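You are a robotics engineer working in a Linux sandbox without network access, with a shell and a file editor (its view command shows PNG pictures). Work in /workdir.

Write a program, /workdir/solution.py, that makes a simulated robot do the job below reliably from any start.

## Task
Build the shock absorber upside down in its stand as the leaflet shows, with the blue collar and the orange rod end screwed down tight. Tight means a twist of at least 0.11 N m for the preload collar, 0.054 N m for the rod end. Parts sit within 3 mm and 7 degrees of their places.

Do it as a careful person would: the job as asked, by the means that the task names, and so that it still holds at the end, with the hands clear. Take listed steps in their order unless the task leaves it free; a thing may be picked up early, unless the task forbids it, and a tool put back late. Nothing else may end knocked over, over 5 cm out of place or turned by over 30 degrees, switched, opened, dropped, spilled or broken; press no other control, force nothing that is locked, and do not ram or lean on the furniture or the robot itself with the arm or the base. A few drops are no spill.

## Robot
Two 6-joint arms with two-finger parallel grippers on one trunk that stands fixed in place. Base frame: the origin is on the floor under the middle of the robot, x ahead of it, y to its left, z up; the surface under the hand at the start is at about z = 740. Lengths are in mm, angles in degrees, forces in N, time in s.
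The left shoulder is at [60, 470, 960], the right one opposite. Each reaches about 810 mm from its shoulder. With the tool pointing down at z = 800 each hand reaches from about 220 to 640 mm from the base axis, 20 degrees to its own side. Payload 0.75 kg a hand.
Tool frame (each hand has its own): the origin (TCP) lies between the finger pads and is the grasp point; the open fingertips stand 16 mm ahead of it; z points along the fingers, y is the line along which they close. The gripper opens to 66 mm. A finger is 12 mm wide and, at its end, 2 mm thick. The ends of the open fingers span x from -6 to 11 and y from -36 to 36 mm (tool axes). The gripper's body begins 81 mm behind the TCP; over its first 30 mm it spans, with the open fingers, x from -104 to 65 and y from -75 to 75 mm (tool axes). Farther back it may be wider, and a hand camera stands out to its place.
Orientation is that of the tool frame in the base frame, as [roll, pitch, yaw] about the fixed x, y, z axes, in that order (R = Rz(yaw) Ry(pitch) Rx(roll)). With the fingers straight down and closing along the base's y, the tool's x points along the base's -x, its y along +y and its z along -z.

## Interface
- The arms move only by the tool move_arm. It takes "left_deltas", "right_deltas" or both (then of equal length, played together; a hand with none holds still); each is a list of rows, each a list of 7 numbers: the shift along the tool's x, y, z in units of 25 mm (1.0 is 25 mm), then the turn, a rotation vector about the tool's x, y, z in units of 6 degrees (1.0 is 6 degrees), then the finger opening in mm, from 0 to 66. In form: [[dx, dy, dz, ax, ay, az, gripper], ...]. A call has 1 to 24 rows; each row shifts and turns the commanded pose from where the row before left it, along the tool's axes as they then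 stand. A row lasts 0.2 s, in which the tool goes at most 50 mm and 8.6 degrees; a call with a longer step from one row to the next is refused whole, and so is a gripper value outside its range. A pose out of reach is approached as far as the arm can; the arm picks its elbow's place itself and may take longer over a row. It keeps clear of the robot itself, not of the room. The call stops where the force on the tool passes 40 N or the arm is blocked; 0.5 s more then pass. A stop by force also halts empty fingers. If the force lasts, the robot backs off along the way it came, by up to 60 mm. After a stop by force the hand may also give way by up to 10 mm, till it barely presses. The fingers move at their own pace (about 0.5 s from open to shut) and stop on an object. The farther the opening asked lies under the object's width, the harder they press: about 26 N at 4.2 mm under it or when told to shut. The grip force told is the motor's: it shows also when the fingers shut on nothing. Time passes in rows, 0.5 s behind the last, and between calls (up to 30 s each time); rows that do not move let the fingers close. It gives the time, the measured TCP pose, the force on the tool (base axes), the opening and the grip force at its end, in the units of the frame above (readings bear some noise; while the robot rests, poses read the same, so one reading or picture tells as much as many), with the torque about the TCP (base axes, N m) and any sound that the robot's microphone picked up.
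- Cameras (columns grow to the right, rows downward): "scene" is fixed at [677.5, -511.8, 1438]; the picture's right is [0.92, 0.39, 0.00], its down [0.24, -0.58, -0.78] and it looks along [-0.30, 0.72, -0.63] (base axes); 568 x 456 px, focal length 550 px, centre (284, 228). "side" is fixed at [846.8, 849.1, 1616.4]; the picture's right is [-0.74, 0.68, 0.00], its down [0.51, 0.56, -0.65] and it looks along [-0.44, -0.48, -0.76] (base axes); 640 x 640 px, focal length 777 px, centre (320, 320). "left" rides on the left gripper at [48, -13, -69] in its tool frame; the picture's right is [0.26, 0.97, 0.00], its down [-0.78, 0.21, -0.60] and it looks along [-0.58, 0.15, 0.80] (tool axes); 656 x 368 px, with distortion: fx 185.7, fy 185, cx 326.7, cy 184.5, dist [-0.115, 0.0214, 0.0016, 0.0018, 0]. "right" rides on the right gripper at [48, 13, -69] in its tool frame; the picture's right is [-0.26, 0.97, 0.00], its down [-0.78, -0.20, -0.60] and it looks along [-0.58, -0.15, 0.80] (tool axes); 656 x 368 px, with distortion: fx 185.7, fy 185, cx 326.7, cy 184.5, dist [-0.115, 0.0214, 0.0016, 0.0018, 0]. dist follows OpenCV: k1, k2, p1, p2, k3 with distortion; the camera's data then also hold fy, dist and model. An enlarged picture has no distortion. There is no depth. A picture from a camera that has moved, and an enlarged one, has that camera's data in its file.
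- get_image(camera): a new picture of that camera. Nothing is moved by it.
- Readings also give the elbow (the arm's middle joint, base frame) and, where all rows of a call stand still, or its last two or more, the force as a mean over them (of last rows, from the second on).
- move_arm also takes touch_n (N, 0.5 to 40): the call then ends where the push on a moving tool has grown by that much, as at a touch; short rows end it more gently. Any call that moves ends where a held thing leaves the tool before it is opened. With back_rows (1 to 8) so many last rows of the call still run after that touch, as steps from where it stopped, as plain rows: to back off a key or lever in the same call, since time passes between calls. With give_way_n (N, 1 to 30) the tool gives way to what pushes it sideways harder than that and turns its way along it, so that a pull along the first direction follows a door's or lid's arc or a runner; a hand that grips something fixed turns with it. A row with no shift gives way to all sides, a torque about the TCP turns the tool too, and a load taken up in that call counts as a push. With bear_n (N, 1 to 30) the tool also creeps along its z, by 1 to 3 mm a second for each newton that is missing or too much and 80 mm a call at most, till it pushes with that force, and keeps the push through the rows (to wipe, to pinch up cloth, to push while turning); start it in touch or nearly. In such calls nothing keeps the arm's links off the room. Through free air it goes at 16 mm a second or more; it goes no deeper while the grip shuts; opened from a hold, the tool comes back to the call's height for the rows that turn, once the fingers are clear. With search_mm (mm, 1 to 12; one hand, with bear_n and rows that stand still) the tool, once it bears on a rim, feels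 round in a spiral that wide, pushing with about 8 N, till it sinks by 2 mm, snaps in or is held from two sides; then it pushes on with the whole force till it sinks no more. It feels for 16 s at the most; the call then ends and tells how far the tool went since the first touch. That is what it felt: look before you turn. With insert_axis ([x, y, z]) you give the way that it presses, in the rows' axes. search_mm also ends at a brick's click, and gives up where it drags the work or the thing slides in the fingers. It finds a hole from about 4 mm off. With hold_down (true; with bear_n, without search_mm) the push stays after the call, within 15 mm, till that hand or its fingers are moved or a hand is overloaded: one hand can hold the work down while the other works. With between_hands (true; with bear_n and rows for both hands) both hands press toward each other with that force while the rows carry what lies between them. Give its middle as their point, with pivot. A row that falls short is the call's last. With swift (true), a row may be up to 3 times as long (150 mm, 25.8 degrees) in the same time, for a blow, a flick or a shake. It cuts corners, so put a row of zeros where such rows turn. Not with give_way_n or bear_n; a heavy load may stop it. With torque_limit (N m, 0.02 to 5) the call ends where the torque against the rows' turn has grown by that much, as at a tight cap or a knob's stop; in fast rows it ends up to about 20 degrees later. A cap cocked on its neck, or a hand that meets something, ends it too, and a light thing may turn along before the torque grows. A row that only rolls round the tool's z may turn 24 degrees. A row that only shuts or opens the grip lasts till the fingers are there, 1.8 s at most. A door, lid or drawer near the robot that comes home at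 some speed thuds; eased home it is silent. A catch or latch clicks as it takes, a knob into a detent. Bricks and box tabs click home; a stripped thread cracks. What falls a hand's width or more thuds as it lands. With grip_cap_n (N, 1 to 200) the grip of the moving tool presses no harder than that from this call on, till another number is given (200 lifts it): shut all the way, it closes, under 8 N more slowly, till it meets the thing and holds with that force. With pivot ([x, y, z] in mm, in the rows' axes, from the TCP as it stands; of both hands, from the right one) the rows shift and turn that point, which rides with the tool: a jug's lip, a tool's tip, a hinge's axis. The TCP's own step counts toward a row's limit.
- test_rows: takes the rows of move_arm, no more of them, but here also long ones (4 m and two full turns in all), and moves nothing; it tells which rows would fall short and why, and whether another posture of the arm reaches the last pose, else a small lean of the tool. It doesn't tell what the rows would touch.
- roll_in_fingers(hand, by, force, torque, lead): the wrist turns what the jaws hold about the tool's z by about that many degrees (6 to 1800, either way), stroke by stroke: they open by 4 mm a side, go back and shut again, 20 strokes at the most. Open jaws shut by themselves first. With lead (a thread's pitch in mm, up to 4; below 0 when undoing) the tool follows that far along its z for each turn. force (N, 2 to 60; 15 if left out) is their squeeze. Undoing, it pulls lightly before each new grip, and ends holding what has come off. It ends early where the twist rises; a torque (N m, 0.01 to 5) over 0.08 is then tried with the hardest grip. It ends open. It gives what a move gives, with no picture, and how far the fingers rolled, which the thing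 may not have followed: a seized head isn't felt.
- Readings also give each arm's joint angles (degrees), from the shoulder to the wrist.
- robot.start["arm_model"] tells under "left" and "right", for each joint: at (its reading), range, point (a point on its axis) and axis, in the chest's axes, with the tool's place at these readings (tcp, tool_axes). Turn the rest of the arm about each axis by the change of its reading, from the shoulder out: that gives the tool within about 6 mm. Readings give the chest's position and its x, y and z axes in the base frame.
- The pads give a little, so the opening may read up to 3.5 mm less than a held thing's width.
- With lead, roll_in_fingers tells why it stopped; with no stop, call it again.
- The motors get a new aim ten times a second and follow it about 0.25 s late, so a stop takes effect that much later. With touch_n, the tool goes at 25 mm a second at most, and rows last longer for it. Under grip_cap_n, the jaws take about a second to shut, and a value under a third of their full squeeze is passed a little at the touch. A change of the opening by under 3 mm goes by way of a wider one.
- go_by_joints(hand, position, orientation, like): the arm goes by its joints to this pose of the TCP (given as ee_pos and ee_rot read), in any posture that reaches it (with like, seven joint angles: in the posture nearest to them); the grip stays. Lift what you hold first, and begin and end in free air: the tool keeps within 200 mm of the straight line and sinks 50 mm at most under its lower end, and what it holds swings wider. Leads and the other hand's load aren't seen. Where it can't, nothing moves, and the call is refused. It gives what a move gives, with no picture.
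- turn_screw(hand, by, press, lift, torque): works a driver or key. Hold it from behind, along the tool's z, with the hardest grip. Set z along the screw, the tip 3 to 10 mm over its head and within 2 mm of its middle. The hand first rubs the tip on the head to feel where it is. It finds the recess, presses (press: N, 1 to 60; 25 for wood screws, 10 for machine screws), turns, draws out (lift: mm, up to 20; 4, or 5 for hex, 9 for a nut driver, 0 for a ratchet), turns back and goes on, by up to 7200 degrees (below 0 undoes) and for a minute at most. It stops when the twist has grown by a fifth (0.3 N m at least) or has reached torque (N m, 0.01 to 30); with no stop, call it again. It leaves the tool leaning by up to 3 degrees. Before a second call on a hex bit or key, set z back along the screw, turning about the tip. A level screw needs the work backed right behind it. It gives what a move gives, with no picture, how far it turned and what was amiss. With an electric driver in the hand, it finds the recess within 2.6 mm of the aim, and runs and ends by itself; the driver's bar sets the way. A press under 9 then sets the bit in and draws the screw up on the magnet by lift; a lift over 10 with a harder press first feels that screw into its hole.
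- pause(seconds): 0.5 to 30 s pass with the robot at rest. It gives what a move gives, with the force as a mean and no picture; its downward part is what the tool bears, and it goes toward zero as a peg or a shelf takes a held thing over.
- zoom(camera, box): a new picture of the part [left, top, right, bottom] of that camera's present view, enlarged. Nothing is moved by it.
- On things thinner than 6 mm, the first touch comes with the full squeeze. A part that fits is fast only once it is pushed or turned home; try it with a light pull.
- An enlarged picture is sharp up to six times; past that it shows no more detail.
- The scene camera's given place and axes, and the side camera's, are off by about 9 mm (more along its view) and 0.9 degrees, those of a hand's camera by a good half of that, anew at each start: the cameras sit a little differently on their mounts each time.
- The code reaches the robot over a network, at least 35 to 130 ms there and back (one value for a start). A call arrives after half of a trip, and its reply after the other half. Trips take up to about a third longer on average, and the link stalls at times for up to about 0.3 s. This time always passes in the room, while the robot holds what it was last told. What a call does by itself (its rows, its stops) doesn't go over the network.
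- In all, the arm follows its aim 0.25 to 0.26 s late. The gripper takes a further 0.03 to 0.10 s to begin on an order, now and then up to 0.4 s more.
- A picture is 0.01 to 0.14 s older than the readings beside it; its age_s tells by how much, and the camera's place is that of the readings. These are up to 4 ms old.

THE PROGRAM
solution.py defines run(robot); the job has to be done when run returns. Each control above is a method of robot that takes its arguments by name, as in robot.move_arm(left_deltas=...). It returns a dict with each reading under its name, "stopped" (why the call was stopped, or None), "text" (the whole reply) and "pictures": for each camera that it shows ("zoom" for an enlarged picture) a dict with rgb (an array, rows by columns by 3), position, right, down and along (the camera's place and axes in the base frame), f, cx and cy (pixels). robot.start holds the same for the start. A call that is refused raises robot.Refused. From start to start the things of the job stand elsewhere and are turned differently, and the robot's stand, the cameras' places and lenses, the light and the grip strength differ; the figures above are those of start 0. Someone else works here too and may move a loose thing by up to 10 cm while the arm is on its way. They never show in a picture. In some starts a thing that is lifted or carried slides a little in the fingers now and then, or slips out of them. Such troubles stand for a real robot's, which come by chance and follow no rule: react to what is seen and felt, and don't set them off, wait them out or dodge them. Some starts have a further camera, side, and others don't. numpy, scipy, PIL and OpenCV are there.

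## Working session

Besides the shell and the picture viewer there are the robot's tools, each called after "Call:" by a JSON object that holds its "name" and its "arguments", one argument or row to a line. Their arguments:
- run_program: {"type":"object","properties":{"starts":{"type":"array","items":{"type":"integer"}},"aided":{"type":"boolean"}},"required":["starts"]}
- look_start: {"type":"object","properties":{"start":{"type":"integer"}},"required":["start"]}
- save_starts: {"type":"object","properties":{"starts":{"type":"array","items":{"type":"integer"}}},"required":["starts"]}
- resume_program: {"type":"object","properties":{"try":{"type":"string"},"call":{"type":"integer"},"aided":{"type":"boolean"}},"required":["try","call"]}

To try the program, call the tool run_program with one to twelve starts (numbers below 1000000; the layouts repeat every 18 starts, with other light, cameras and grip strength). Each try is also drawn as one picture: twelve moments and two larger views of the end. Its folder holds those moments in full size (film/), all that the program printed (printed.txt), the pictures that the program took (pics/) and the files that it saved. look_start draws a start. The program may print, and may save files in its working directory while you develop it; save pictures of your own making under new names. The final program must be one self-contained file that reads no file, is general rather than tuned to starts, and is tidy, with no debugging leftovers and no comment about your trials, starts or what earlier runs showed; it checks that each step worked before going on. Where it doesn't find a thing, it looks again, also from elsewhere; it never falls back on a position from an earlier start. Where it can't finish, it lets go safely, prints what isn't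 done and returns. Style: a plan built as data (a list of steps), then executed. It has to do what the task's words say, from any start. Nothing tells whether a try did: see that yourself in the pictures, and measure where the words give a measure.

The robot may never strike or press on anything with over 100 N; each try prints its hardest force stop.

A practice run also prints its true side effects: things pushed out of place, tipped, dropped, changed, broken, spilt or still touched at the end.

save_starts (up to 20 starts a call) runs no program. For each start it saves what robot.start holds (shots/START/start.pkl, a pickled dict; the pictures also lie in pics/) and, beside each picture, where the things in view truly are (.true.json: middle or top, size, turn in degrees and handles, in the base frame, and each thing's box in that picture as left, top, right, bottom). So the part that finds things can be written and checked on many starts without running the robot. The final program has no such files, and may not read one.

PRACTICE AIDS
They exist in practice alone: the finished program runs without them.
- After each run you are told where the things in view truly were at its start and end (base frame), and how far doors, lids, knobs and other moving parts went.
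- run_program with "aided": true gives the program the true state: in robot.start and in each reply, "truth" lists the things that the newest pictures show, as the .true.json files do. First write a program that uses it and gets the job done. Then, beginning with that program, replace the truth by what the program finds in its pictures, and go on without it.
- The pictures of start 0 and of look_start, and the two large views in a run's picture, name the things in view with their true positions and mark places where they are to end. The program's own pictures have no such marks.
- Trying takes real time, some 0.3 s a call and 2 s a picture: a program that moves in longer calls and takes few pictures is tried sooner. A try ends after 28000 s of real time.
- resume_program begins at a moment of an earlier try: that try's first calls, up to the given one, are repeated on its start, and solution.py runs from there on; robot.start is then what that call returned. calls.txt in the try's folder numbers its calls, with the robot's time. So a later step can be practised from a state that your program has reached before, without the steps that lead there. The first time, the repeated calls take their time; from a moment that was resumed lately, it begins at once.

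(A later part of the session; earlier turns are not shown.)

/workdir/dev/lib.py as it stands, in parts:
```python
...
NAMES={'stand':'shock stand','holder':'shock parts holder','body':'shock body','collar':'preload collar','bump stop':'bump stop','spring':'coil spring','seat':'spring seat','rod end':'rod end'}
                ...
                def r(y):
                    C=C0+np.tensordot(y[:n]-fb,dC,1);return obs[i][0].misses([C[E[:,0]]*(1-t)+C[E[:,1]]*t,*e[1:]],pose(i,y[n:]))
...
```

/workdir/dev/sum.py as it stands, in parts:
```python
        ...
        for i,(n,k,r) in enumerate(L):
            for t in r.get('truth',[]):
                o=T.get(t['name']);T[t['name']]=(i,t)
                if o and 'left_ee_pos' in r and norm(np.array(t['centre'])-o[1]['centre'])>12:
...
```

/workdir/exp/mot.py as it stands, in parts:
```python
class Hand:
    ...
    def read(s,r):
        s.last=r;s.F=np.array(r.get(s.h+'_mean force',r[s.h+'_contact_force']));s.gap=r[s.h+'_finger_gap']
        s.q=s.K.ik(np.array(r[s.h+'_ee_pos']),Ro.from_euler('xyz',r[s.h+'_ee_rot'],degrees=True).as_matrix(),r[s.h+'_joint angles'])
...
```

```bash
cd /workdir; sed -n 290,520p src/60_job.py; cat dev/tail.py dev/lib.py dev/ed.py dev/ev.py dev/p1.py
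```

```text
        kind, handling = arm.load, HANDLING[arm.load]
        way_in = self.bench.way_in(kind)

        def tool_at(height):
            return self.bench.seated(kind) @ shift(Z * height) @ spin @ inverse(arm.load_pose)

        def lower(height, step, tolerance):
            line = self.bench.seated(kind) @ shift(aside)
            return arm.lower(origin(arm.load_pose), line, origin(line)[2] + height, step, tolerance)

        for aside in [np.zeros(3)] * 2 + list(carry(turn(Z, [0, 180, 90, 270]), X * 1.5)):
            targets, costs = self.bench.mounting_costs(arm, kind, inverse(arm.load_pose)[None])
            if not np.isfinite(costs.min()):
                break
            spin = inverse(self.bench.seated(kind)) @ targets[costs.argmin()]
            self.travel(arm, hovering(tool_at(way_in), 18))
            self.examine_stand(arm)
            if kind is not BODY:
                self.examine_shaft(arm)
            self.examine_load(arm)
            arm.move(tool_at(way_in + 12), 8)
            lower(way_in + 5, 4, 1.5)
            self.examine_load(arm)
            if angle_between(axis_of(arm.load_pose), -Z) > handling.lean * 1.3 + 5:
                break
            if lower(way_in - 4, 2.5, 0.6) and lower(handling.thread + 6, 8, 2):
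                lower(handling.thread + 0.5, 3, 1.2)
                self.examine_load(arm)
            height = carry(inverse(self.bench.seated(kind)) @ arm.pose, origin(arm.load_pose))[2]
            if height < handling.thread + 2.5:
                self.leave(arm)
                return
            arm.move(tool_at(way_in + 12), 8)
        if kind is not BODY:
            self.set_down(arm)
        raise Trouble(f"the {kind.name} does not go into its place")

    def leave(self, arm):
        """Let go of a part that is in its place; the rod end is first given a start on its thread."""
        kind = arm.load
        self.turned[kind] = 90 * (kind is ROD_END)
        if self.turned[kind]:
            arm.bear(7)
            arm.roll(self.turned[kind], 12)
        arm.bear(min(arm.push, 1))
        arm.release()
        arm.move(backed(arm.pose, 30), 10)
        arm.move(arm.raised(arm.pose, OVER_SHOCK), 20)

    def come_down(self, kind):
        """Bring the builder's open fingers down over a part on the shock."""
        arm = self.bench.builder
        arm.opening = max(HANDLING[kind].widths) + 14
        self.travel(arm, arm.raised(self.bench.stroke(kind)[0], OVER_SHOCK))
        self.examine_stand(arm)
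        arm.move(backed(self.bench.stroke(kind)[0], 12), 15)

    def grip_mounted(self, kind, tool):
        """Grip a part on the shock, with the hand turned like the pose tool."""
        arm, handling = self.bench.builder, HANDLING[kind]
        arm.roll(arm.linkage.angles(tool)[5] - arm.angles[5], 22)
        self.examine_stand(arm)
        self.examine_mounted(arm, kind, [origin(inverse(self.bench.seated(kind)) @ self.places[kind])[2]])
        tools = self.bench.rolling_costs(kind, self.places[kind])[0]
        arm.settle(shift(origin(tools[0]) - origin(tool)) @ tool, handling.pad() * Z, 1.2)
        arm.grip(0)
        if not -3.8 < arm.gap - handling.width(inverse(self.places[kind]) @ arm.pose) < 1.2:
            raise Trouble(f"the fingers missed the {kind.name}")

    def pull_off(self, kind):
        """Take a part that has stuck too high off the shock again."""
        arm = self.bench.builder
        self.come_down(kind)
        self.grip_mounted(kind, self.bench.stroke(kind)[0])
        arm.load, arm.load_pose = kind, inverse(arm.pose) @ self.places.pop(kind)
        arm.move(arm.raised(arm.pose, OVER_SHOCK + HANDLING[kind].hold), 8)

    # ---- the steps

    def position_stand(self):
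        """Slide the stand a little if the builder lacks the reach or the room to screw where it is."""
        if self.stand_slid or not self.bench.stand_shift().any():
            return
        arm = self.take(STAND).arm
        tool = shift(self.bench.stand_shift()) @ arm.pose
        self.stand_slid = True
        arm.move(tool, 5)
        arm.settle(tool, HANDLING[STAND].pad(), 1.5)
        self.places[STAND] = levelled(arm.pose @ arm.load_pose)
        arm.release(30)
        arm.move(backed(tool, 80), 12)
        self.examine_stand(arm)

    def mount(self, kind):
        """Bring a part to its place on the shock and see that it is there."""
        for _ in range(10):
            holding = [arm for arm in self.arms if arm.load is kind]
            if holding:
                self.insert(holding[0])
                continue
            if kind not in self.places or self.bench.over(STAND, kind.middle(self.places[kind]), -30):
                self.places.pop(kind, None)
                height = self.inspect(kind)
                if height is None:
                    self.survey(kind)
                elif height > HANDLING[kind].thread + 4:
                    self.pull_off(kind)
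                else:
                    self.bench.built.append(kind)
                    return
                continue
            grasp = self.take(kind)
            self.lift(grasp.arm)
            if not grasp.direct:
                self.set_down(grasp.arm)
        raise Trouble(f"the {kind.name} is still not in its place")

    def tighten(self, kind):
        """Screw a part down, stroke by stroke, until it is tight."""
        arm, handling = self.bench.builder, HANDLING[kind]
        self.come_down(kind)
        tight = False
        while not tight:
            to_go = handling.winding() - self.turned.setdefault(kind, 0)
            if to_go < -1080:
                raise Trouble(f"the {kind.name} turns without getting tight")
            tool, length = self.bench.stroke(kind)
            self.grip_mounted(kind, tool)
            first, across = arm.angles[5], 90 * round((yaw_of(self.places[kind]) - yaw_of(arm.pose)) / 90)
            self.run_down(arm, first + min(length, to_go - 50))
            tight = self.pull_tight(arm, handling, first + length)
            self.turned[kind] += arm.angles[5] - first
            self.places[kind] = self.places[kind] @ turn(Z, yaw_of(arm.pose) + across - yaw_of(self.places[kind]))
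            arm.bear(1)
            arm.grip(max(handling.widths) + 14)
        arm.move(arm.raised(arm.pose, OVER_SHOCK), 15)

    def run_down(self, arm, last):
        """Turn a part briskly along the free stretch of its thread, up to the tool roll last."""
        arm.bear(6)
        while arm.angles[5] < last - 3:
            if arm.roll(min(110, last - arm.angles[5]), 16, torque_limit=0.15):
                return
            self.free_twists.append(arm.twist)

    def pull_tight(self, arm, handling, last):
        """Turn a part gently up to the tool roll last, holding the stand down. Gives whether it became tight."""
        yaw, twists = yaw_of(self.places[STAND]), [0]
        while arm.angles[5] < last - 3:
            arm.bear(max(arm.push, handling.press))
            arm.roll(min(3 if twists[-1] > 0.4 * handling.twist else 8, last - arm.angles[5]), 11)
            twists.append(arm.twist - np.median(self.free_twists))
            if min(twists[-2:]) > handling.twist or twists[-1] > handling.twist + 0.1:
                return True
            if twists[-1] > 0.4 * handling.twist or len(twists) % 3 == 0:
                self.examine_stand(arm)
                if wrap(yaw - yaw_of(self.places[STAND])) > 5:
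                    return True
        return False

    def recover(self):
        """After a trouble, open fingers that hold no loose part, and lift the hands clear."""
        for arm in self.arms:
            if arm.opening == 0 and (arm.load is STAND or not arm.holds()):
                arm.bear(min(arm.push, 2))
                arm.release(max(14, 40 - arm.gap))
            height = OVER_SHOCK + (HANDLING[arm.load].hold if arm.load else 0)
            if origin(arm.pose)[2] < height - 10:
                arm.move(arm.raised(arm.pose, height), 12)


@dataclass(frozen=True)
class Step:
    what: str
    action: object
    arguments: tuple = ()
    tries: int = 5


PLAN = [
    Step("raise the hands", Job.raise_hands),
    Step("calibrate cameras and arms", Job.calibrate, tries=2),
    Step("find the things", Job.survey, tries=2),
    Step("bring the stand within reach", Job.position_stand),
    Step("put the shock body into the stand", Job.mount, (BODY,)),
    Step("put the preload collar on", Job.mount, (COLLAR,)),
    Step("screw the preload collar tight", Job.tighten, (COLLAR,)),
    Step("put the bump stop on", Job.mount, (BUMP_STOP,)),
    Step("put the coil spring on", Job.mount, (SPRING,)),
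    Step("put the spring seat on", Job.mount, (SEAT,)),
    Step("put the rod end on", Job.mount, (ROD_END,)),
    Step("screw the rod end tight", Job.tighten, (ROD_END,)),
    Step("take the hands clear", Job.withdraw),
]
WIND_DOWN = [
    Step("put down what is held", Job.let_go, tries=2),
    Step("take the hands clear", Job.withdraw, tries=2),
]


def perform(robot, job, step):
    """Try a step until it works. Gives whether it did."""
    for attempt in range(step.tries + 1):
        try:
            if attempt:
                job.recover()
            if attempt < step.tries:
                step.action(job, *step.arguments)
                return True
        except (Trouble, robot.Refused) as trouble:
            print(f"{step.what}: {trouble}")
    return False


def run(robot):
    job = Job(robot)
    for number, step in enumerate(PLAN):
        if not perform(robot, job, step):
            for last_step in WIND_DOWN:
                perform(robot, job, last_step)
            print("Not done: " + "; ".join(step.what for step in PLAN[number:]))
            return
    print("The shock absorber is built.")


# ======================= development only =======================
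import pickle, time, traceback
np.set_printoptions(precision=1, suppress=True, linewidth=220)
cv2.setNumThreads(1)
class Log:
    def __init__(s, robot):
        s.r = robot; s.start = robot.start; s.Refused = robot.Refused; s.truth = {}; s.age = {}; s.log = []; s.ev = []; s.log.append(('start', {}, s.slim(robot.start))); s.t = 0
    def slim(s, r):
        for t in r.get('truth', []): s.truth[t['name']] = t; s.age[t['name']] = len(s.log)
        r = {k: v for k, v in r.items()}; r['real'] = time.time(); r['text'] = r['text'][:1800]
        r['pictures'] = {c: {k: (cv2.imencode('.jpg', v[..., ::-1], [1, 96, cv2.IMWRITE_JPEG_SAMPLING_FACTOR, cv2.IMWRITE_JPEG_SAMPLING_FACTOR_444])[1] if k == 'rgb' else v) for k, v in p.items()} for c, p in r.get('pictures', {}).items()}; return r
    def __getattr__(s, n):
        def f(**k):
            if time.time() - T0 > LIMIT or len(TROUBLES) > MOST: raise SystemError('dev limit')
            r = getattr(s.r, n)(**k); s.log.append((n, k, s.slim(r))); s.t = r.get('time_s', s.t)
            x = [l for l in r['text'].split('\n') if n != 'zoom' and l and not l.startswith(('left_', 'right_', 'chest', 'time_s', 'left joints', 'right joints', 'truth', 'head pan'))]
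            if x: say('   !!', ' / '.join(x)[:260])
            return r
        return f
def say(*a): print(f'{len(LOG.log)-1:4d}', *a)
TN = {'stand': 'shock stand', 'holder': 'shock parts holder'}
def versus(kind, pose):
    if pose is None: return 'none'
    t = LOG.truth.get(TN.get(kind.name, kind.name)); m = kind.middle(pose)
    s = f'{m} y{yaw_of(pose):.1f} t{angle_between(axis_of(pose), Z):.1f}'
    return s + (f" | err {m - t['centre']} y{t['yaw']:.0f} t{t['tilt']}{'' if LOG.age[t['name']] >= len(LOG.log)-2 else ' (old)'}" if t else '')
DEPTH = [0]
_spot, _refine, _view = spot, refine, Arm.view
def spot(view, kind, *a):
    DEPTH[0] += 1; r = _spot(view, kind, *a); DEPTH[0] -= 1; return r
def refine(view, kind, *a, **k):
    r = _refine(view, kind, *a, **k)
    if not DEPTH[0]:
        say(f'      see {kind.name} {r[0]:.2f}', versus(kind, r[1]))
        LOG.ev.append(dict(call=view.call, kind=kind.name, merit=r[0], pose=r[1], camera=view.camera, args=a, kw=k, blinds=[(next((K.name for K in (STAND, *PARTS) if K.shape is sh), view.gap), P) for sh, P in view.blinds]))
    return r
def view_(self, box):
    v = _view(self, box); v.call = len(LOG.log) - 1; v.gap = self.gap; LOG.log[-1][2]['camera'] = v.camera; LOG.log[-1][2]['tool'] = self.pose; return v
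Arm.view = view_
def trace(cls, name, after, before=None):
    f = getattr(cls, name)
    def g(self, *a, **k):
        if before: say(before(self, *a))
        r = f(self, *a, **k); x = after and after(self, r, *a)
        if x: say(x)
        return r
    setattr(cls, name, g)
TR = []
def _l(s, r, point, line, height, *a):
    x = f'      lower to {height:.1f} {r} ' + ' '.join(f'({p[0]:.1f},{p[1]:.1f},{p[2] + origin(line)[2] - height:.1f}|{F:.0f})' for P, F in TR for p in [carry(inverse(line) @ P, point)]); return x
_lower, _settle = Arm.lower, Arm.settle
def lower_(s, *a): TR.clear(); r = _lower(s, *a); say(_l(s, r, *a)); return r
def settle_(s, goal, point, *a):
    TR.clear(); TR.append((s.pose, 0)); _settle(s, goal, point, *a); say('      settle', *[carry(P, point) - carry(goal, point) for P, F in TR], f'ang {angle_between(axis_of(goal), axis_of(s.pose)):.1f} F{TR[-1][1]:.0f}')
Arm.lower, Arm.settle = lower_, settle_
def _s(s, r, *a):
    e = LOG.log[-1][2]; TR.append((s.pose, e[s.hand + '_contact_force'][2])); e['qc'] = s.command; e['q'] = s.reading
trace(Arm, '_send', _s)
trace(Arm, 'grip', lambda s, r, o: f'      grip {s.hand} {o:.0f} -> {s.gap}' if o == 0 else '')
TW = []
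trace(Arm, 'roll', lambda s, r, *a: TW.append(f'{s.angles[5]:.0f}:{s.twist:.2f}/{s.push:.0f}' + ('S' if r else '')))
def rel(kind):
    T = LOG.truth
    return f"rel {wrap(T[kind.name]['yaw'] - T['shock body']['yaw'])} z {T[kind.name]['centre'][2]} stand {T['shock stand']['yaw']}" if T else ''
trace(Job, 'leave', None, lambda s, a: f'    leave {a.load.name} ' + rel(a.load))
def _w(s, r, arm, h, *a): kind = COLLAR if h is HANDLING[COLLAR] else ROD_END; x = f'    wind {r} {s.turned[kind]:.0f} {rel(kind)} gap {arm.gap} ' + ' '.join(TW); TW.clear(); return x
trace(Job, 'pull_tight', _w)
trace(Job, 'choose_grasp', lambda s, g, k: f'    grasp {k.name} {g.cost:.1f} ' + (f'{g.arm.hand} direct={g.direct} lean {angle_between(axis_of(g.grip), -Z):.0f} q {g.arm.linkage.angles(g.place @ g.grip).round()}' if g.arm else ''))
trace(Job, 'recognise', lambda s, r, k, v: f'    recognise {k.name} {r} ' + versus(k, s.places.get(k)))
trace(Job, 'examine_shaft', lambda s, r, a: f'      shaft tip off {carry(inverse(s.bench.seated(BODY)) @ s.places[BODY], Z * 115)} ' + versus(BODY, s.places[BODY]))
trace(Job, 'examine_load', lambda s, r, a: f'      in hand {carry(a.load_pose, Z * HANDLING[a.load].hold)} axis {np.degrees(axis_of(a.load_pose)[:2])} gap {a.gap}')
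trace(Job, 'travel', lambda s, r, a, g: f'    travel {a.hand} {origin(g).round()} err {origin(a.pose) - origin(g)} q {a.angles.round()}')
for _n in ('set_down', 'insert'): trace(Job, _n, None, lambda s, a, _n=_n: f'  {_n} {a.load.name}')
_perform, _run = perform, run
def perform(robot, job, step):
    say(f'STEP {step.what}  t={LOG.t:.0f} real={time.time() - T0:.0f} cpu={time.process_time():.0f}'); r = _perform(robot, job, step)
    if step.action.__name__ == 'calibrate': say('offsets', *[(a.offsets * 10).round() / 10 for a in job.arms])
    return r and step.what != STOP_AFTER
def run(robot):
    global LOG, T0
    LOG = Log(robot); T0 = time.time()
    try: _run(LOG)
    except Exception: print(traceback.format_exc())
    finally: pickle.dump(LOG.log, open('log.pkl', 'wb')); pickle.dump(LOG.ev, open('ev.pkl', 'wb'))
_print = print
def print(*a):
    _print(*a, file=open('trace.txt', 'a'))
    if not str(a[0])[:4].strip().isdigit(): _print(*a); TROUBLES.append(a)
TROUBLES = []; LIMIT = 3000; MOST = 6
import glob,sys,pickle,time,os
sys.path.insert(0,'/workdir')
for _f in sorted(glob.glob('/workdir/src/*.py')): exec(compile(open(_f).read(),_f,'exec'))
from lg import pics
from mont import montage
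np.set_printoptions(precision=2,suppress=True,linewidth=200)
def loadrun(r): return pickle.load(open(sorted(glob.glob(f'/workdir/runs/{r}/log.pkl'))[-1],'rb'))
def draw(bgr,view,items,gamma=.6,k=1,crop=None):
    im=(255*(bgr/255.)**gamma).astype(np.uint8)
    o=np.zeros(2)
    if crop is not None:
        c,h,n=crop;u=view.project(c);h=h*view.scale(c);k=n/(2*h);o=u+.5-h
        im=cv2.warpAffine(im,np.array([[k,0,(.5-o[0])*k-.5],[0,k,(.5-o[1])*k-.5]]),(n,n),flags=cv2.INTER_CUBIC)
    else: im=cv2.resize(im,None,fx=k,fy=k,interpolation=cv2.INTER_CUBIC)
    for shape,pose in items:
        tol=max(1.3,.25*view.scale(origin(pose)));e=view.edges(shape,pose,int(round(2.5*tol)));m=view.misses(e,pose)
        for u,mm,w in zip(view.project(carry(pose,e[0])),m,e[3]):
            x,y=((u+.5-o)*k).astype(int)
            if x>=0 and y>=0: im[y:y+1+(k>1.5),x:x+1+(k>1.5)]=(0,255,0) if abs(mm)<tol and w>.2 else (0,0,255)
    return im
def vec(T): return np.r_[origin(T),rotation_vector(T)]
def mk(x): return shift(x[:3])@turn(np.array(x[3:6]))
def nominal(start,h): return inverse(read_pose(start,h))@camera_pose(start['pictures'][h])
NAMES={'stand':'shock stand','holder':'shock parts holder','body':'shock body','collar':'preload collar','bump stop':'bump stop','spring':'coil spring','seat':'spring seat','rod end':'rod end'}
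def survey_views(starts=(54,55,56,57,59,62,64,65,67),hands=('left',)):
    C=pickle.load(open('/workdir/dev/cams.pkl','rb'))
    for s in starts:
        L=loadrun(f'023_start{s}')
        for h in hands:
            K=Linkage(L[0][2],h);M,x,n=C[s][h]
            for p in pics(L):
                if p['kind']=='zoom' and p['cam']==h:
                    T=K.pose(K.angles(read_pose(p['read'],h))+x);p['v']=View(p,T@M,[(fingers(p['read'][h+'_finger_gap']),T)]);p['T']=C[s]['T'];p['s']=s;p['tool']=T;yield p
def close_views(S):
    M,x=pickle.load(open('/workdir/dev/cal.pkl','rb'))[30];K=Linkage(loadrun('005_start30')[0][2],'left')
    for r,c in S.items():
        for p in pics(loadrun(f'{r:03d}_start30')):
            if p['call'] in c and p['kind']=='zoom':
                T=K.pose(K.angles(read_pose(p['read'],'left'))+x);p['v']=View(p,T@M,[(fingers(p['read']['left_finger_gap']),T)]);p['T']={t['name']:t for t in p['truth']};p['s']=r;p['tool']=T;yield p
def true_pose(p,n):
    t=p['T'].get(NAMES[n])
    return None if t is None else shift(np.array(t['centre'])-Z*t['size'][2]/2)@turn(Z,t['yaw'])
def bary(sh,pts):
    C=np.vstack([p.corners for p in sh]);o=np.cumsum([0]+[len(p.corners) for p in sh]);E=np.vstack([p.edges+k for k,p in zip(o,sh)]);a,b=C[E[:,0]],C[E[:,1]]
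    t=np.clip(((pts[:,None]-a)*(b-a)).sum(2)/(((b-a)**2).sum(1)+1e-12),0,1);d=norm(a+t[...,None]*(b-a)-pts[:,None]);k=d.argmin(1);return E[k],t[np.arange(len(k)),k][:,None]
def fit_shape(make,f0,fs,obs,slacks=(2,1.5,1,.7,.5,.4,.4)):
    """obs: list of [view,pose,spread]; returns params, poses"""
    f0=np.array(f0,float);f=f0.copy();X_=np.zeros((len(obs),6));n=len(f)
    pose=lambda i,x:obs[i][1]@mk(x*obs[i][2])
    for sl in slacks:
        sh=make(f);C0=np.vstack([p.corners for p in sh]);dC=np.array([(np.vstack([p.corners for p in make(f+.01*e)])-C0)/.01 for e in np.eye(n)]);fb=f.copy()
        O=[]
        for i,(v,P,sp) in enumerate(obs):
            w=int(max(2,round(sl*v.scale(origin(P)))));e=v.edges(sh,pose(i,X_[i]),w);O.append((e,w,*bary(sh,e[0])))
        for it in range(5):
            N=n+6*len(obs);H=np.diag(np.r_[1/np.array(fs,float)**2*np.ones(n),np.ones(N-n)]);g=H@np.r_[f-f0,X_.ravel()]
            for i,(e,w,E,t) in enumerate(O):
                def r(y):
                    C=C0+np.tensordot(y[:n]-fb,dC,1);return obs[i][0].misses([C[E[:,0]]*(1-t)+C[E[:,1]]*t,*e[1:]],pose(i,y[n:]))
                y=np.r_[f,X_[i]];r0=r(y);J=np.array([(r(y+1e-3*d)-r0)/1e-3 for d in np.eye(n+6)]).T;W=.36*e[3]**2/((.2*w)**2+r0**2);ix=np.r_[0:n,n+6*i:n+6*i+6]
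                H[np.ix_(ix,ix)]+=J.T@(W[:,None]*J);g[ix]+=J.T@(W*r0)
            d=-np.linalg.solve(H,g);f=f+d[:n];X_+=d[n:].reshape(-1,6)
    return f,[pose(i,X_[i]) for i in range(len(obs))]
KINDS={k.name:k for k in (STAND,HOLDER,LEAFLET,*PARTS)}
def view_at(L,call,blinds=None):
    r=L[call][2];p=dict(r['pictures']['zoom']);bgr=cv2.imdecode(p['rgb'],1);p['rgb']=bgr[...,::-1]
    if blinds is None:
        h=L[call][1]['camera'];gap=next(l[2][h+'_finger_gap'] for l in L[call::-1] if h+'_finger_gap' in l[2]);blinds=[(gap,r['tool'])]
    v=View(p,r['camera'],[(KINDS[n].shape if isinstance(n,str) else fingers(n),P) for n,P in blinds]);v.bgr=bgr;return v
def events(run): return pickle.load(open(f'/workdir/runs/{run}/ev.pkl','rb'))
def truth_at(L,call):
    T={}
    for l in L[:call+1]:
        for t in l[2].get('truth',[]): T[t['name']]=t
    return T
def sub(f,*pairs):
    import glob
    f=glob.glob('/workdir/src/'+f+'*')[0] if '/' not in f else f
    s=open(f).read()
    for a,b in pairs:
        assert a in s,(f,a);s=s.replace(a,b)
    open(f,'w').write(s)
def block(f,start,end,new):
    import glob
    f=glob.glob('/workdir/src/'+f+'*')[0]
    s=open(f).read();a=s.index(start);b=s.index(end,a+1) if end else len(s)
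    open(f,'w').write(s[:a]+new+s[b:])
from lib import *
ims=[];lab=[]
args=sys.argv[1:];N=int(os.environ.get('N',400));G=float(os.environ.get('G',.7))
for run,calls in zip(args[::2],args[1::2]):
    L=loadrun(run);E=events(run)
    for c in eval('['+calls+']'):
        es=[e for e in E if e['call']==c and e['pose'] is not None]
        if not es:
            v=view_at(L,c);ims.append(cv2.resize(v.bgr,(N,N)));lab.append(f'{run[9:]}:{c}');continue
        e=max(es,key=lambda e:e['merit']);v=view_at(L,c,e['blinds']);k=KINDS[e['kind']];P=e['pose']
        lk=v.likeness(k.shape,P,np.zeros((1,3)),1.2)[0]/k.contrast;ins=v.shows(carry(P,np.vstack([p.corners for p in k.shape if p.colour]))).mean()
        print(run,c,k.name,f"merit {e['merit']:.2f} agree {v.agreement(k.shape,P):.2f} like {lk:.2f} sight {ins:.2f}",v.size)
        ims.append(draw(v.bgr,v,[(k.shape,P)],G,crop=(k.middle(P),float(os.environ.get('Z',1.3))*np.hypot(k.radius,k.height/2)+5,N)));lab.append(f"{run[9:]}:{c} {e['merit']:.2f}")
montage(ims,min(len(ims),1600//N),N,'/workdir/v/a.jpg',lab)
from lib import *
import tr
st=loadrun('023_start54')[0][2];st['pictures']={c:dict(p,rgb=cv2.imdecode(p['rgb'],1)) for c,p in st['pictures'].items()}
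class R:
    start=st
    def get_image(s,camera): return st
LF={0:(343,601,-89),1:(421,516,-89),2:(442,505,-90),10:(393,585,-89),13:(400,423,-86)}
KN={STAND:'shock stand',HOLDER:'shock parts holder',LEAFLET:'leaflet'};KN.update({k:k.name for k in PARTS})
def desc(t):
    if not np.isfinite(t.cost): return 'inf'
    return f"{t.arm.hand[0]}{'' if t.direct else 'R'}{t.cost:.1f}(l{angle_between(axis_of(t.grip),-Z):.0f})"
for s in eval(sys.argv[1]):
    T=tr.truth(s);B=Bench();A=[Arm(R(),h) for h in ('left','right')]
    for k,n in KN.items():
        t=T.get(n)
        if t is None and k is LEAFLET and s in LF: t=dict(centre=[*LF[s][:2],873],yaw=LF[s][2],tilt=0)
        if t is None: continue
        Rm=turn(Z,t['yaw'])
        if t['tilt']>80: Rm=turn(Z,{1:15,8:90,11:85}[s])@turn(Y,90)
        B.places[k]=shift(np.array(t['centre'])+.3*Z)@Rm@shift(-Z*k.height/2)
    pts=[];room=np.minimum(B.CELLS[:,0]-min(t['centre'][0] for t in T.values())+30,100)
    for n,t in T.items():
        if n not in KN.values() and 'size' in t:
            l=carry(inverse(shift(t['centre'])@turn(Z,t['yaw'])),B.CELLS)[:,:2];d=norm(np.maximum(abs(l)-np.array(t['size'][:2])/2,0));room=np.minimum(room,d);c=B.CELLS[d==0][::3];pts+=[c+12*Z]+([c+42*Z] if t['size'][2]>20 else [])
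    B.clutter=np.vstack(pts+[np.zeros((0,3))]);B.room=room;out=[];t0=time.time();B.builder=A[0];J=Job(R());J.bench=B;J.places=B.places;J.arms=A
    d=A[0].distance(origin(B.places[STAND]))
    if HOLDER not in B.places: B.places[HOLDER]=levelled(B.places[BODY]@shift([50,-32,0]))
    S=shift(B.stand_shift())@B.places[STAND];out.append(str((origin(S)-origin(B.places[STAND]))[:2].round())+desc(J.choose_grasp(STAND)));B.places[STAND]=S
    for k in PARTS:
        out.append(k.name[-4:]+' '+desc(J.choose_grasp(k)));B.places[k]=B.seated(k);B.built.append(k)
        if HANDLING[k].pitch: out[-1]+=' '+''.join('#' if x>50 else str(min(9,int(x))) for x in B.rolling_costs(k,B.places[k])[1][::2])+f' {B.stroke(k)[1]} v{len(B.viewpoints())}'
    print(s,int(d),' | '.join(out),round(time.time()-t0),flush=True)
```

```bash
cd /workdir/dev; export OMP_NUM_THREADS=1 OPENBLAS_NUM_THREADS=1; python - <<'E'
s=open('sum.py').read()
s=s.replace("            for t in r.get('truth',[]):\n","            for t in [t for t in r.get('truth',[]) if t['name'] in NAMES.values()]:\n")
open('sum.py','w').write(s)
E
python sum.py 025 | cut -c1-190 | head -120
```

```text
== 72 L0 real 2448 grip 25 cpu=115 [' [-1.  -0.2  0.6  2.3 -1.   1.8] [-0.2  0.4  0.8  0.4 -0.6 -1.2]']
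    427 TROUBLE put the spring seat on: the spring seat does not go into its place
    preload collar short by 0.0 -21:0.06/14 -13:0.17/14 -5:0.14/14 2:0.25/14 5:0.29/11 8:0.20/12 11:0.27/17 13:0.34/14 16:0.41/13
    rod end short by -1.0 102:-0.04/5 110:0.03/4 117:0.05/6 125:0.07/7 133:0.10/9 136:0.12/6 139:0.16/9 141:0.25/5 144:0.31/8
    MOVED bump stop 266 [320.0, -178.0, 745.0] -> 267 [253.0, -203.0, 745.0] 0
    MOVED spring seat 427 [362.0, 136.0, 756.0] -> 428 [370.0, 144.0, 746.0] 0
== 73 L1 real 1712 grip 22 cpu=106 [' [-1.   0.1  0.2  4.   2.7  3.5] [-0.5 -0.5  0.7  1.9  1.8  0.4]']
    322    !! right hand out of reach, approached as far as the arm can: row 12 (row 12: the arm would meet the robot's body; short by 5.0 mm and 1.0 degrees)
    323    !! right hand out of reach, approached as far as the arm can: row 1 (row 1: the arm would meet the robot's body; short by 26.0 mm and 1.0 degrees)
    323 TROUBLE put the coil spring on: the right arm was stopped: it fell short
    338    !! right hand out of reach, approached as far as the arm can: row 1 (row 1: the arm would meet the robot's body; short by 26.0 mm and 1.0 degrees)
    338 TROUBLE put the coil spring on: the right arm was stopped: it fell short
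    353    !! right hand out of reach, approached as far as the arm can: row 1 (row 1: the arm would meet the robot's body; short by 26.0 mm and 1.0 degrees)
    353 TROUBLE put the coil spring on: the right arm was stopped: it fell short
    368    !! right hand out of reach, approached as far as the arm can: row 1 (row 1: the arm would meet the robot's body; short by 27.0 mm and 1.0 degrees)
    368 TROUBLE put the coil spring on: the right arm was stopped: it fell short
    378    !! left hand out of reach, approached as far as the arm can: row 1 (row 1: the arm would meet the robot's body; short by 16.0 mm and 0.0 degrees)
    378 TROUBLE put the coil spring on: the left arm was stopped: it fell short
    379 TROUBLE Not done: put the coil spring on; put the spring seat on; put the rod end on; screw the rod end tigh
    preload collar short by 0.0 11:0.24/14 15:0.24/14 18:0.20/12 21:0.14/18 24:0.18/15 27:0.13/16 34:0.28/15 37:0.36/15 39:0.41/16
    MOVED coil spring 141 [371.0, -18.0, 753.0] -> 142 [368.0, -43.0, 753.0] 90
== 74 L2 real 2473 grip 34 cpu=103 [' [-0.4  0.5 -0.5  2.2  2.7 -3.2] [ 0.7  0.3 -0.5 -1.6  1.6 -1.8]']
    preload collar short by 0.0 -48:0.09/16 -40:0.18/14 -37:0.22/15 -34:0.21/13 -31:0.21/14 -28:0.21/15 -25:0.24/14 -23:0.35/13 -20:0.32/11
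    rod end short by 0.0 875.0 stand -72.0 gap 6.9 -26:0.02/1 -20:0.11/6 -18:0.23/3 -15:0.28/7
== 75 L3 real 2382 grip 33 cpu=111 [' [ 1.5 -1.   1.6 -4.  -0.4 -0.1] [ 0.6 -0.2  0.5 -1.2 -0.4 -2.8]']
    preload collar short by 0.0 135:0.27/15 138:0.26/11 142:0.09/14 150:0.11/12 157:0.22/12 160:0.18/14 163:0.23/11 165:0.35/14 167:0.47/15
    rod end short by -2.0 111:0.03/9 118:0.12/7 121:0.14/8 124:0.13/7 127:0.11/7 130:0.15/8 133:0.16/9 136:0.06/7 143:0.27/6
    MOVED preload collar 145 [312.0, -207.0, 748.0] -> 146 [279.0, -155.0, 744.0] 0
== 76 L4 real 2277 grip 34 cpu=95 [' [-0.2 -0.5  1.   2.3  0.4  2.4] [-0.7 -0.  -0.1  2.8 -0.3  1.6]']
    preload collar short by -1.0 -39:0.07/14 -32:0.13/12 -29:0.11/16 -21:0.18/16 -18:0.26/17 -15:0.20/17 -12:0.24/16 -10:0.37/14 -8:0.50/16
    rod end short by 0.0 113:0.09/7 115:0.07/7 118:0.11/6 121:0.13/5 124:0.13/6 127:0.19/3 130:0.14/8 133:0.24/6 135:0.40/11
== 77 L5 real 2188 grip 34 cpu=88 [' [-0.4 -0.1  0.2  3.2  0.9 -1.7] [ 0.7  0.6 -1.  -0.6 -0.2  2.3]']
    preload collar short by 1.0 61:0.16/15 63:0.16/16 66:0.19/14 69:0.16/15 73:0.12/15 75:0.25/14 78:0.26/16 81:0.27/15 84:0.30/11
    rod end short by -1.0 67:0.06/10 75:0.05/7 83:0.10/4 86:0.10/8 88:0.15/9 91:0.14/11 95:0.12/9 97:0.19/11 99:0.38/10
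== 80 L8 real 2875 grip 31 cpu=123 [' [-1.2 -0.5  1.1  4.8 -0.8 -1.9] [-0.4  0.3 -0.4  2.2 -0.7  1. ]']
    745 TROUBLE put the rod end on: the fingers missed the rod end
    preload collar short by 0.0 -59:0.01/16 -51:0.07/17 -44:0.08/16 -36:0.08/13 -28:0.18/13 -25:0.20/16 -22:0.20/18 -20:0.23/16 -18:0.39/15
    rod end short by -1.0 96:0.02/7 104:0.02/6 112:0.04/8 119:0.03/5 127:0.05/4 135:0.11/10 138:0.10/9 141:0.07/9 148:0.35/9
    MOVED bump stop 436 [452.0, 33.0, 746.0] -> 437 [511.0, 45.0, 746.0] 90
== 81 L9 real 2959 grip 33 cpu=105 [' [ 0.1 -0.3  0.4 -0.1  1.4 -0.8] [ 0.2 -0.3  0.4 -0.4  1.1 -3. ]']
    630 TROUBLE put the rod end on: the rod end does not go into its place
    669 TROUBLE put the rod end on: the rod end does not go into its place
    preload collar short by 0.0 -47:0.12/13 -44:0.08/12 -36:0.16/15 -33:0.19/16 -30:0.21/15 -27:0.20/16 -24:0.20/15 -22:0.31/14 -19:0.37/14
    rod end short by -1.0 41:0.06/6 49:0.02/10 57:0.04/5 64:0.08/7 73:0.11/8 76:0.08/9 83:0.12/5 86:0.18/7 88:0.36/13
    MOVED shock stand 619 [503.0, 118.0, 755.0] -> 620 [493.0, 128.0, 775.0] 47
    MOVED shock body 619 [502.0, 120.0, 813.0] -> 620 [448.0, 144.0, 811.0] 54
    MOVED preload collar 619 [502.0, 119.0, 785.0] -> 620 [469.0, 137.0, 795.0] 54
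    MOVED shock stand 620 [493.0, 128.0, 775.0] -> 621 [512.0, 117.0, 755.0] 0
    MOVED shock body 620 [448.0, 144.0, 811.0] -> 621 [512.0, 117.0, 813.0] 0
    MOVED bump stop 620 [433.0, 149.0, 822.0] -> 621 [512.0, 117.0, 832.0] 0
    MOVED coil spring 620 [441.0, 146.0, 816.0] -> 621 [511.0, 118.0, 821.0] 0
    MOVED spring seat 620 [415.0, 156.0, 836.0] -> 621 [512.0, 118.0, 855.0] 0
    MOVED preload collar 620 [469.0, 137.0, 795.0] -> 621 [512.0, 117.0, 785.0] 0
== 83 L11 real 2651 grip 34 cpu=119 [' [-0.1  0.2 -0.4 -0.4 -1.2 -0.6] [ 2.2  0.6 -0.7 -6.7 -0.9  1.3]']
     95 TROUBLE put the shock body into the stand: the holder is not where it was
    601 TROUBLE put the rod end on: the rod end does not go into its place
    preload collar short by -1.0 40:0.25/15 43:0.17/17 46:0.24/14 49:0.25/13 52:0.15/14 55:0.21/12 59:0.02/14 65:0.36/14 67:0.46/15
    rod end short by 0.0 106:0.04/6 113:0.08/6 117:0.08/6 120:0.04/4 128:0.07/10 135:0.08/10 138:0.11/11 141:0.05/10 148:0.37/8
== 85 L13 real 2522 grip 25 cpu=135 [' [ 0.3 -0.5  0.2 -2.5 -1.5 -0.7] [-0.3  0.   0.1 -1.2  1.4 -0. ]']
    576 TROUBLE put the rod end on: the fingers missed the rod end
    639 TROUBLE put the rod end on: the fingers missed the rod end
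    654 TROUBLE put the rod end on: the fingers missed the rod end
    695 TROUBLE put the rod end on: the fingers missed the rod end
    790 TROUBLE put the rod end on: the fingers missed the rod end
    792 TROUBLE Not done: put the rod end on; screw the rod end tight; take the hands clear
    preload collar short by 0.0 -23:0.09/18 -15:0.14/18 -12:0.16/14 -9:0.19/18 -6:0.21/15 -4:0.24/18 -1:0.21/16 2:0.23/17 4:0.40/14
== 86 L14 real 2756 grip 32 cpu=142 [' [ 0.5 -0.3  0.8  1.   0.  -0.9] [ 0.7  0.3 -0.4  0.5 -2.7 -0.9]']
    532 TROUBLE put the rod end on: the rod end is not where it was
    581 TROUBLE put the rod end on: the rod end is not where it was
    preload collar short by -1.0 -15:0.15/14 -12:0.18/14 -9:0.18/13 -6:0.12/14 3:0.07/11 10:0.21/13 13:0.24/16 15:0.31/16 18:0.36/12
    rod end short by -1.0 118:0.08/9 121:0.08/13 124:0.09/8 127:0.12/10 130:0.09/10 133:0.13/11 136:0.12/9 138:0.20/6 140:0.31/12
== 89 L17 real 991 grip 24 cpu=105 [' [-0.4  0.2 -0.5 -1.4 -3.7  0.8] [-1.  -1.7  3.1 -0.6 -2.5 -3.5]']
    155 TROUBLE put the preload collar on: the preload collar is not where it was
    195    !! left hand out of reach, approached as far as the arm can: row 2 (row 2: the arm would meet the robot's body; short by 4.0 mm and 0.0 degrees)
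    197    !! left hand out of reach, approached as far as the arm can: row 2 (row 2: the arm would meet the robot's body; short by 4.0 mm and 0.0 degrees)
    197 TROUBLE put the preload collar on: the left arm was stopped: it fell short
    202    !! left hand out of reach, approached as far as the arm can: row 2 (row 2: the arm would meet the robot's body; short by 4.0 mm and 0.0 degrees)
    204    !! left hand out of reach, approached as far as the arm can: row 1 (row 1: the arm would meet the robot's body; short by 5.0 mm and 1.0 degrees)
    204 TROUBLE put the preload collar on: the left arm was stopped: it fell short
    209    !! left hand out of reach, approached as far as the arm can: row 2 (row 2: the arm would meet the robot's body; short by 4.0 mm and 0.0 degrees)
    211    !! left hand out of reach, approached as far as the arm can: row 1 (row 1: the arm would meet the robot's body; short by 3.0 mm and 0.0 degrees)
    211 TROUBLE put the preload collar on: the left arm was stopped: it fell short
    216    !! left hand out of reach, approached as far as the arm can: row 2 (row 2: the arm would meet the robot's body; short by 12.0 mm and 0.0 degrees)
    218    !! left hand out of reach, approached as far as the arm can: row 2 (row 2: the arm would meet the robot's body; short by 4.0 mm and 0.0 degrees)
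    218 TROUBLE put the preload collar on: the left arm was stopped: it fell short
    219 TROUBLE Not done: put the preload collar on; screw the preload collar tight; put the bump stop on; put the c
    MOVED preload collar 152 [232.0, -50.0, 744.0] -> 153 [208.0, 28.0, 745.0] 0
```

```bash
cd /workdir/runs/025_start81; awk '$1>=575 && $1<=720' trace.txt | cut -c1-420 | head -90
```

```text
 576     grasp rod end 1.3 left direct=True lean 0 q [-57. -28.  56.   0.  63.  33.]
 582     travel left [350.  20. 857.] err [-3.2  0.1 -6.1] q [-58. -35.  52.   1.  74.  32.]
 583       see rod end 0.74 [350.1  20.1 752.4] y89.1 t4.4 | err [-4.9 -1.9 -0.6] y-89 t0
 583     grasp rod end 1.3 left direct=True lean 0 q [-57. -28.  56.  -0.  63.  34.]
 584     travel left [350.  20. 857.] err [-1.3  1.8 -4.8] q [-57. -36.  52.   0.  74.  34.]
 586       see rod end 0.66 [349.8  21.1 753.6] y89.2 t0.3 | err [-5.2 -0.9  0.6] y-89 t0
 587       settle [ 1.  -2.2 12.8] [ 1.  -0.3  0.7] ang 0.6 F2
 593       settle [0.9 0.1 3.5] [-2.5  2.1 -3.6] [-2.5  2.3 -4.3] [-0.6  0.2 -1.7] [ 0.  -0.  -2.5] [ 0.   0.7 -0.6] ang 0.1 F-2
 594       see rod end 0.60 [349.5  20.6 754.1] y89.8 t0.6 | err [-5.5 -1.4  1.1] y-89 t0
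 594       settle [ 0.2  0.4 -1.2] ang 0.3 F0
 595       grip left 0 -> 6.8
 597       see rod end 0.38 [350.   20.5 791.3] y89.7 t0.3 | err [-6.  -0.5  1.3] y-91 t2
 597       see rod end 0.59 [350.5  27.2 799.3] y89.8 t17.7 | err [-5.5  6.2  9.3] y-91 t2
 597       in hand [7.8 0.4 2.3] axis [17.3 -0. ] gap 6.8
 597   insert rod end
 599     travel left [506. 148. 904.] err [-1.5  1.7  3.1] q [ -30.  -40.   51.  -18.   74. -101.]
 600       see stand 0.61 [497.1 119.1 755.5] y45.9 t0.0 | err [-5.9  1.1  0.5] y46 t0
 601       shaft tip off [  0.2   0.2 115. ] [497.1 119.3 813. ] y45.9 t0.1 | err [-5.9  0.3 -0. ] y-135 t0
 602       see rod end 0.62 [501.6 142.1 903.1] y-103.8 t1.8 | err [-7.4 -2.9  9.1] y76 t18
 602       in hand [7.3 0.3 3.8] axis [15.8 -0.1] gap 6.8
 618       lower to 875.5 True (0.6,0.4,4.7|-0) (3.0,1.0,1.4|1) (3.1,1.0,1.3|3) (3.1,0.9,1.1|2) (1.7,-0.5,1.1|3) (-0.0,0.2,0.8|4) (-0.2,0.2,0.8|5) (-0.4,-0.1,0.8|7) (-0.2,-0.8,0.6|8) (-0.4,-1.5,0.3|12) (-1.2,0.7,0.6|7) (-1.4,-1.4,0.4|13) (-1.4,-1.1,0.4|12) (-0.8,0.0,0.4|11) (-0.8,4.2,0.7|3)
 619       see rod end 0.62 [493.6 123.  886.7] y-105.0 t0.8 | err [-7.4 -2.   5.7] y75 t11
 619       in hand [5.6 0.2 5.6] axis [16.  -0.1] gap 6.8
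 619   set_down rod end
 621     travel left [368. 184. 789.] err [-3.4 -3.6 -0.4] q [-46. -40.  77.   5.  69.  13.]
 622       see rod end 0.45 [361.6 186.2 783. ] y119.5 t0.6 | err [-6.4  3.2  7. ] y-61 t11
 622       see rod end 0.69 [363.2 183.  775.2] y119.6 t11.7 | err [-4.8 -0.  -0.8] y-61 t11
 622       in hand [-0.2  0.2 11.5] axis [ 4.6 -0. ] gap 6.8
 623     travel left [365. 179. 797.] err [ 1.  -0.2  2.5] q [-43. -48.  87.  -1.  55. -11.]
 624       see rod end 0.72 [366.4 179.1 784.6] y150.1 t1.2 | err [-4.6  0.1 -1.4] y-30 t1
 624       in hand [-0.8  0.1 12.4] axis [ 3.3 -0. ] gap 6.8
 630       lower to 739.5 True (-0.6,0.3,10.2|2) (-1.1,0.6,6.9|2) (-0.5,0.0,3.7|3) (-1.1,0.7,-0.3|5) (-1.1,0.7,-0.3|2)
 633     grasp rod end 1.1 left direct=True lean 0 q [-44. -46.  92.   0.  44. -14.]
 634     travel left [365. 180. 857.] err [-1.2  1.9  1. ] q [-44. -57.  89.   0.  58. -14.]
 635       see rod end 0.71 [363.  181.1 753.2] y150.0 t0.6 | err [-6.   1.1  0.2] y-31 t0
 635     grasp rod end 1.1 left direct=True lean 0 q [-44. -47.  92.  -0.  44. -14.]
 636     travel left [363. 181. 857.] err [-1.  -0.1 -0.7] q [-44. -57.  90.  -0.  58. -14.]
 638       see rod end 0.80 [363.2 180.7 753.2] y149.5 t0.3 | err [-5.8  0.7  0.2] y-31 t0
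 639       settle [ 0.4 -1.7 10.7] [-0.6  1.1  0.3] ang 0.3 F2
 641       settle [-1.5  1.   3. ] [-0.4 -0.  -0.9] ang 0.2 F2
 642       see rod end 0.67 [363.3 180.3 753.8] y148.8 t0.6 | err [-5.7  0.3  0.8] y-31 t0
 643       settle [-0.5 -0.2 -1.6] [ 0.2  0.4 -0.6] ang 0.4 F-3
 644       grip left 0 -> 6.8
 646       see rod end 0.70 [364.6 179.7 785.4] y148.4 t4.6 | err [-3.4 -0.3 -2.6] y-31 t0
 646       in hand [-1.1  0.2 14.1] axis [-3.9  0.2] gap 6.8
 646   insert rod end
 648     travel left [492. 100. 917.] err [-0.7  1.8 -6.3] q [-39. -31.  32.  -4.  88.  65.]
 649       see stand 0.52 [506.9 117.4 756.2] y60.5 t0.0 | err [-5.1  0.4  1.2] y61 t0
 651       see stand 0.38 [506.9 117.4 756. ] y60.4 t0.0 | err [-5.1  0.4  1. ] y61 t0
 652       shaft tip off [ -0.1   0.3 115. ] [506.7 117.4 813.7] y60.5 t0.2 | err [-5.3  0.4  0.7] y-120 t0
 653       see rod end 0.55 [490.8  99.4 894.7] y76.2 t0.8 | err [-6.2 -3.6 -3.3] y-103 t4
 653       see rod end 0.63 [492.5 105.7 901.7] y76.6 t31.4 | err [-4.5  2.7  3.7] y-103 t4
 653       in hand [5.7 0.4 7.1] axis [26.6  0.2] gap 6.8
 659       lower to 876.2 True (4.1,33.5,3.8|1) (3.9,29.2,-10.5|-3) (3.3,23.7,-12.7|-3) (2.0,17.5,-14.1|-3) (1.8,12.4,-14.6|-2)
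 660       see rod end 0.54 [495.3 125.3 874.6] y86.7 t7.7 | err [-2.7 -1.7  6.6] y-90 t24
 660       see rod end 0.72 [495.3 122.7 874. ] y87.7 t7.6 | err [-2.7 -4.3  6. ] y-90 t24
 660       in hand [2.9 0.4 6.1] axis [17.7  0.3] gap 6.8
 660   set_down rod end
 662     travel left [395. 120. 790.] err [ 6.4 -3.9  9.6] q [-51. -31.  57.  12.  77.  35.]
 663       see rod end 0.72 [401.4 120.6 793.4] y89.7 t1.3 | err [-5.6 -0.4  6.4] y-89 t17
 663       in hand [3.3 0.3 5.3] axis [17.5  0.2] gap 6.8
 669       lower to 739.5 False (-1.1,-0.8,8.8|3) (-0.6,-1.3,8.5|6) (-0.0,-1.7,8.2|10) (0.4,-2.0,8.2|13) (0.4,-2.0,8.4|4)
 672     grasp rod end 2.2 left direct=True lean 0 q [-46. -38.  75.   0.  53.  44.]
 673     travel left [395. 125. 857.] err [0.1 0.1 1.4] q [-46. -47.  71.   0.  66.  44.]
 674       see rod end 0.77 [394.8 126.8 752.8] y90.4 t4.8 | err [-5.2 -0.2 -0.2] y-89 t0
 674     grasp rod end 2.2 left direct=True lean 0 q [-46. -38.  75.  -0.  53.  44.]
 675     travel left [395. 126. 857.] err [0.3 0.9 0.7] q [-46. -47.  72.  -0.  65.  44.]
 677       see rod end 0.77 [394.5 126.9 753.3] y90.5 t0.4 | err [-5.5 -0.1  0.3] y-89 t0
 679       settle [-0.  -0.3 11.2] [ 2.1 -1.6  1.9] [0.2 1.1 1.8] ang 0.6 F1
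 681       settle [ 0.2 -0.9  6.9] [-0.2  0.5 -0.4] ang 0.5 F2
 682       see rod end 0.72 [394.7 126.9 753.7] y91.6 t0.5 | err [-5.3 -0.1  0.7] y-89 t0
 685       settle [-0.4 -0.1 -1.2] [-0.8 -0.1 -1.3] [1.5 0.5 0.4] [ 0.4 -0.2  0.3] ang 0.4 F2
 686       grip left 0 -> 6.8
 688       see rod end 0.69 [394.6 123.4 785.3] y91.8 t4.3 | err [-5.4 -2.6 -2.7] y-87 t0
 688       in hand [-1.   0.2 14.9] axis [-3.2  0.1] gap 6.8
 688   insert rod end
 691     travel left [517. 135. 919.] err [ 1.2  1.6 -1.4] q [-37. -29.  27.   3.  93. -97.]
 692       see stand 0.65 [506.7 117.8 756.3] y60.4 t0.0 | err [-5.3  0.8  1.3] y61 t0
 693       shaft tip off [  0.4  -0.1 115. ] [506.8 118.  813.8] y60.4 t0.2 | err [-5.2  1.   0.8] y-120 t0
 694       see rod end 0.84 [518.4 137.8 901.1] y-119.4 t0.3 | err [-3.6  2.8 -1.9] y61 t4
 694       in hand [-0.8  0.2 14.7] axis [-2.8  0.1] gap 6.8
 699       lower to 876.3 True (-0.6,2.4,7.6|-2) (-0.4,0.6,8.6|-2) (1.2,-0.9,0.7|1) (-0.3,0.3,-0.5|-1)
 700       see rod end 0.78 [505.6 116.4 891.9] y-119.4 t2.8 | err [-5.4  1.4  0.9] y61 t4
 700       in hand [ 1.3  0.1 11.5] axis [0.1 0.2] gap 6.8
 709       lower to 867.3 False (0.6,0.3,6.7|0) (0.2,-2.1,11.0|0) (0.6,1.3,7.8|-0) (-0.1,-0.2,7.8|0) (-0.8,1.1,4.7|1) (0.6,1.2,1.9|-1) (-0.2,-3.1,5.5|2) (0.8,0.2,4.4|2) (0.0,-0.8,9.5|-2)
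 711     travel left [519. 138. 916.] err [ 0.5  0.6 -2.8] q [-36. -29.  29.  -0.  91. -96.]
 712       see stand 0.71 [506.5 117.9 756. ] y60.4 t0.0 | err [-5.5  0.9  1. ] y61 t0
 713       shaft tip off [  0.5   0.2 115. ] [506.5 118.1 813.5] y60.4 t0.2 | err [-5.5  1.1  0.5] y-120 t0
 714       see rod end 0.71 [518.2 138.2 899.3] y-119.4 t0.3 | err [-4.8  1.2  0.3] y61 t1
 714       in hand [ 1.1  0.1 11.7] axis [0.5 0.2] gap 6.8
```

```bash
cd /workdir/dev; export OMP_NUM_THREADS=1 OPENBLAS_NUM_THREADS=1; N=400 Z=1.5 python ev.py 025_start81 594,597,602,619,622,646,653,694
```

```text
025_start81 594 rod end merit 0.60 agree 0.60 like 1.34 sight 1.00 [656 373]
025_start81 597 rod end merit 0.59 agree 0.59 like 0.98 sight 0.53 [656 373]
025_start81 602 rod end merit 0.62 agree 0.64 like 0.85 sight 0.54 [656 373]
025_start81 619 rod end merit 0.62 agree 0.62 like 1.04 sight 0.46 [656 373]
025_start81 622 rod end merit 0.69 agree 0.70 like 0.91 sight 0.43 [656 373]
025_start81 646 rod end merit 0.70 agree 0.70 like 1.15 sight 0.45 [656 373]
025_start81 653 rod end merit 0.63 agree 0.63 like 1.09 sight 0.43 [656 373]
025_start81 694 rod end merit 0.84 agree 0.84 like 1.14 sight 0.47 [656 373]
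```

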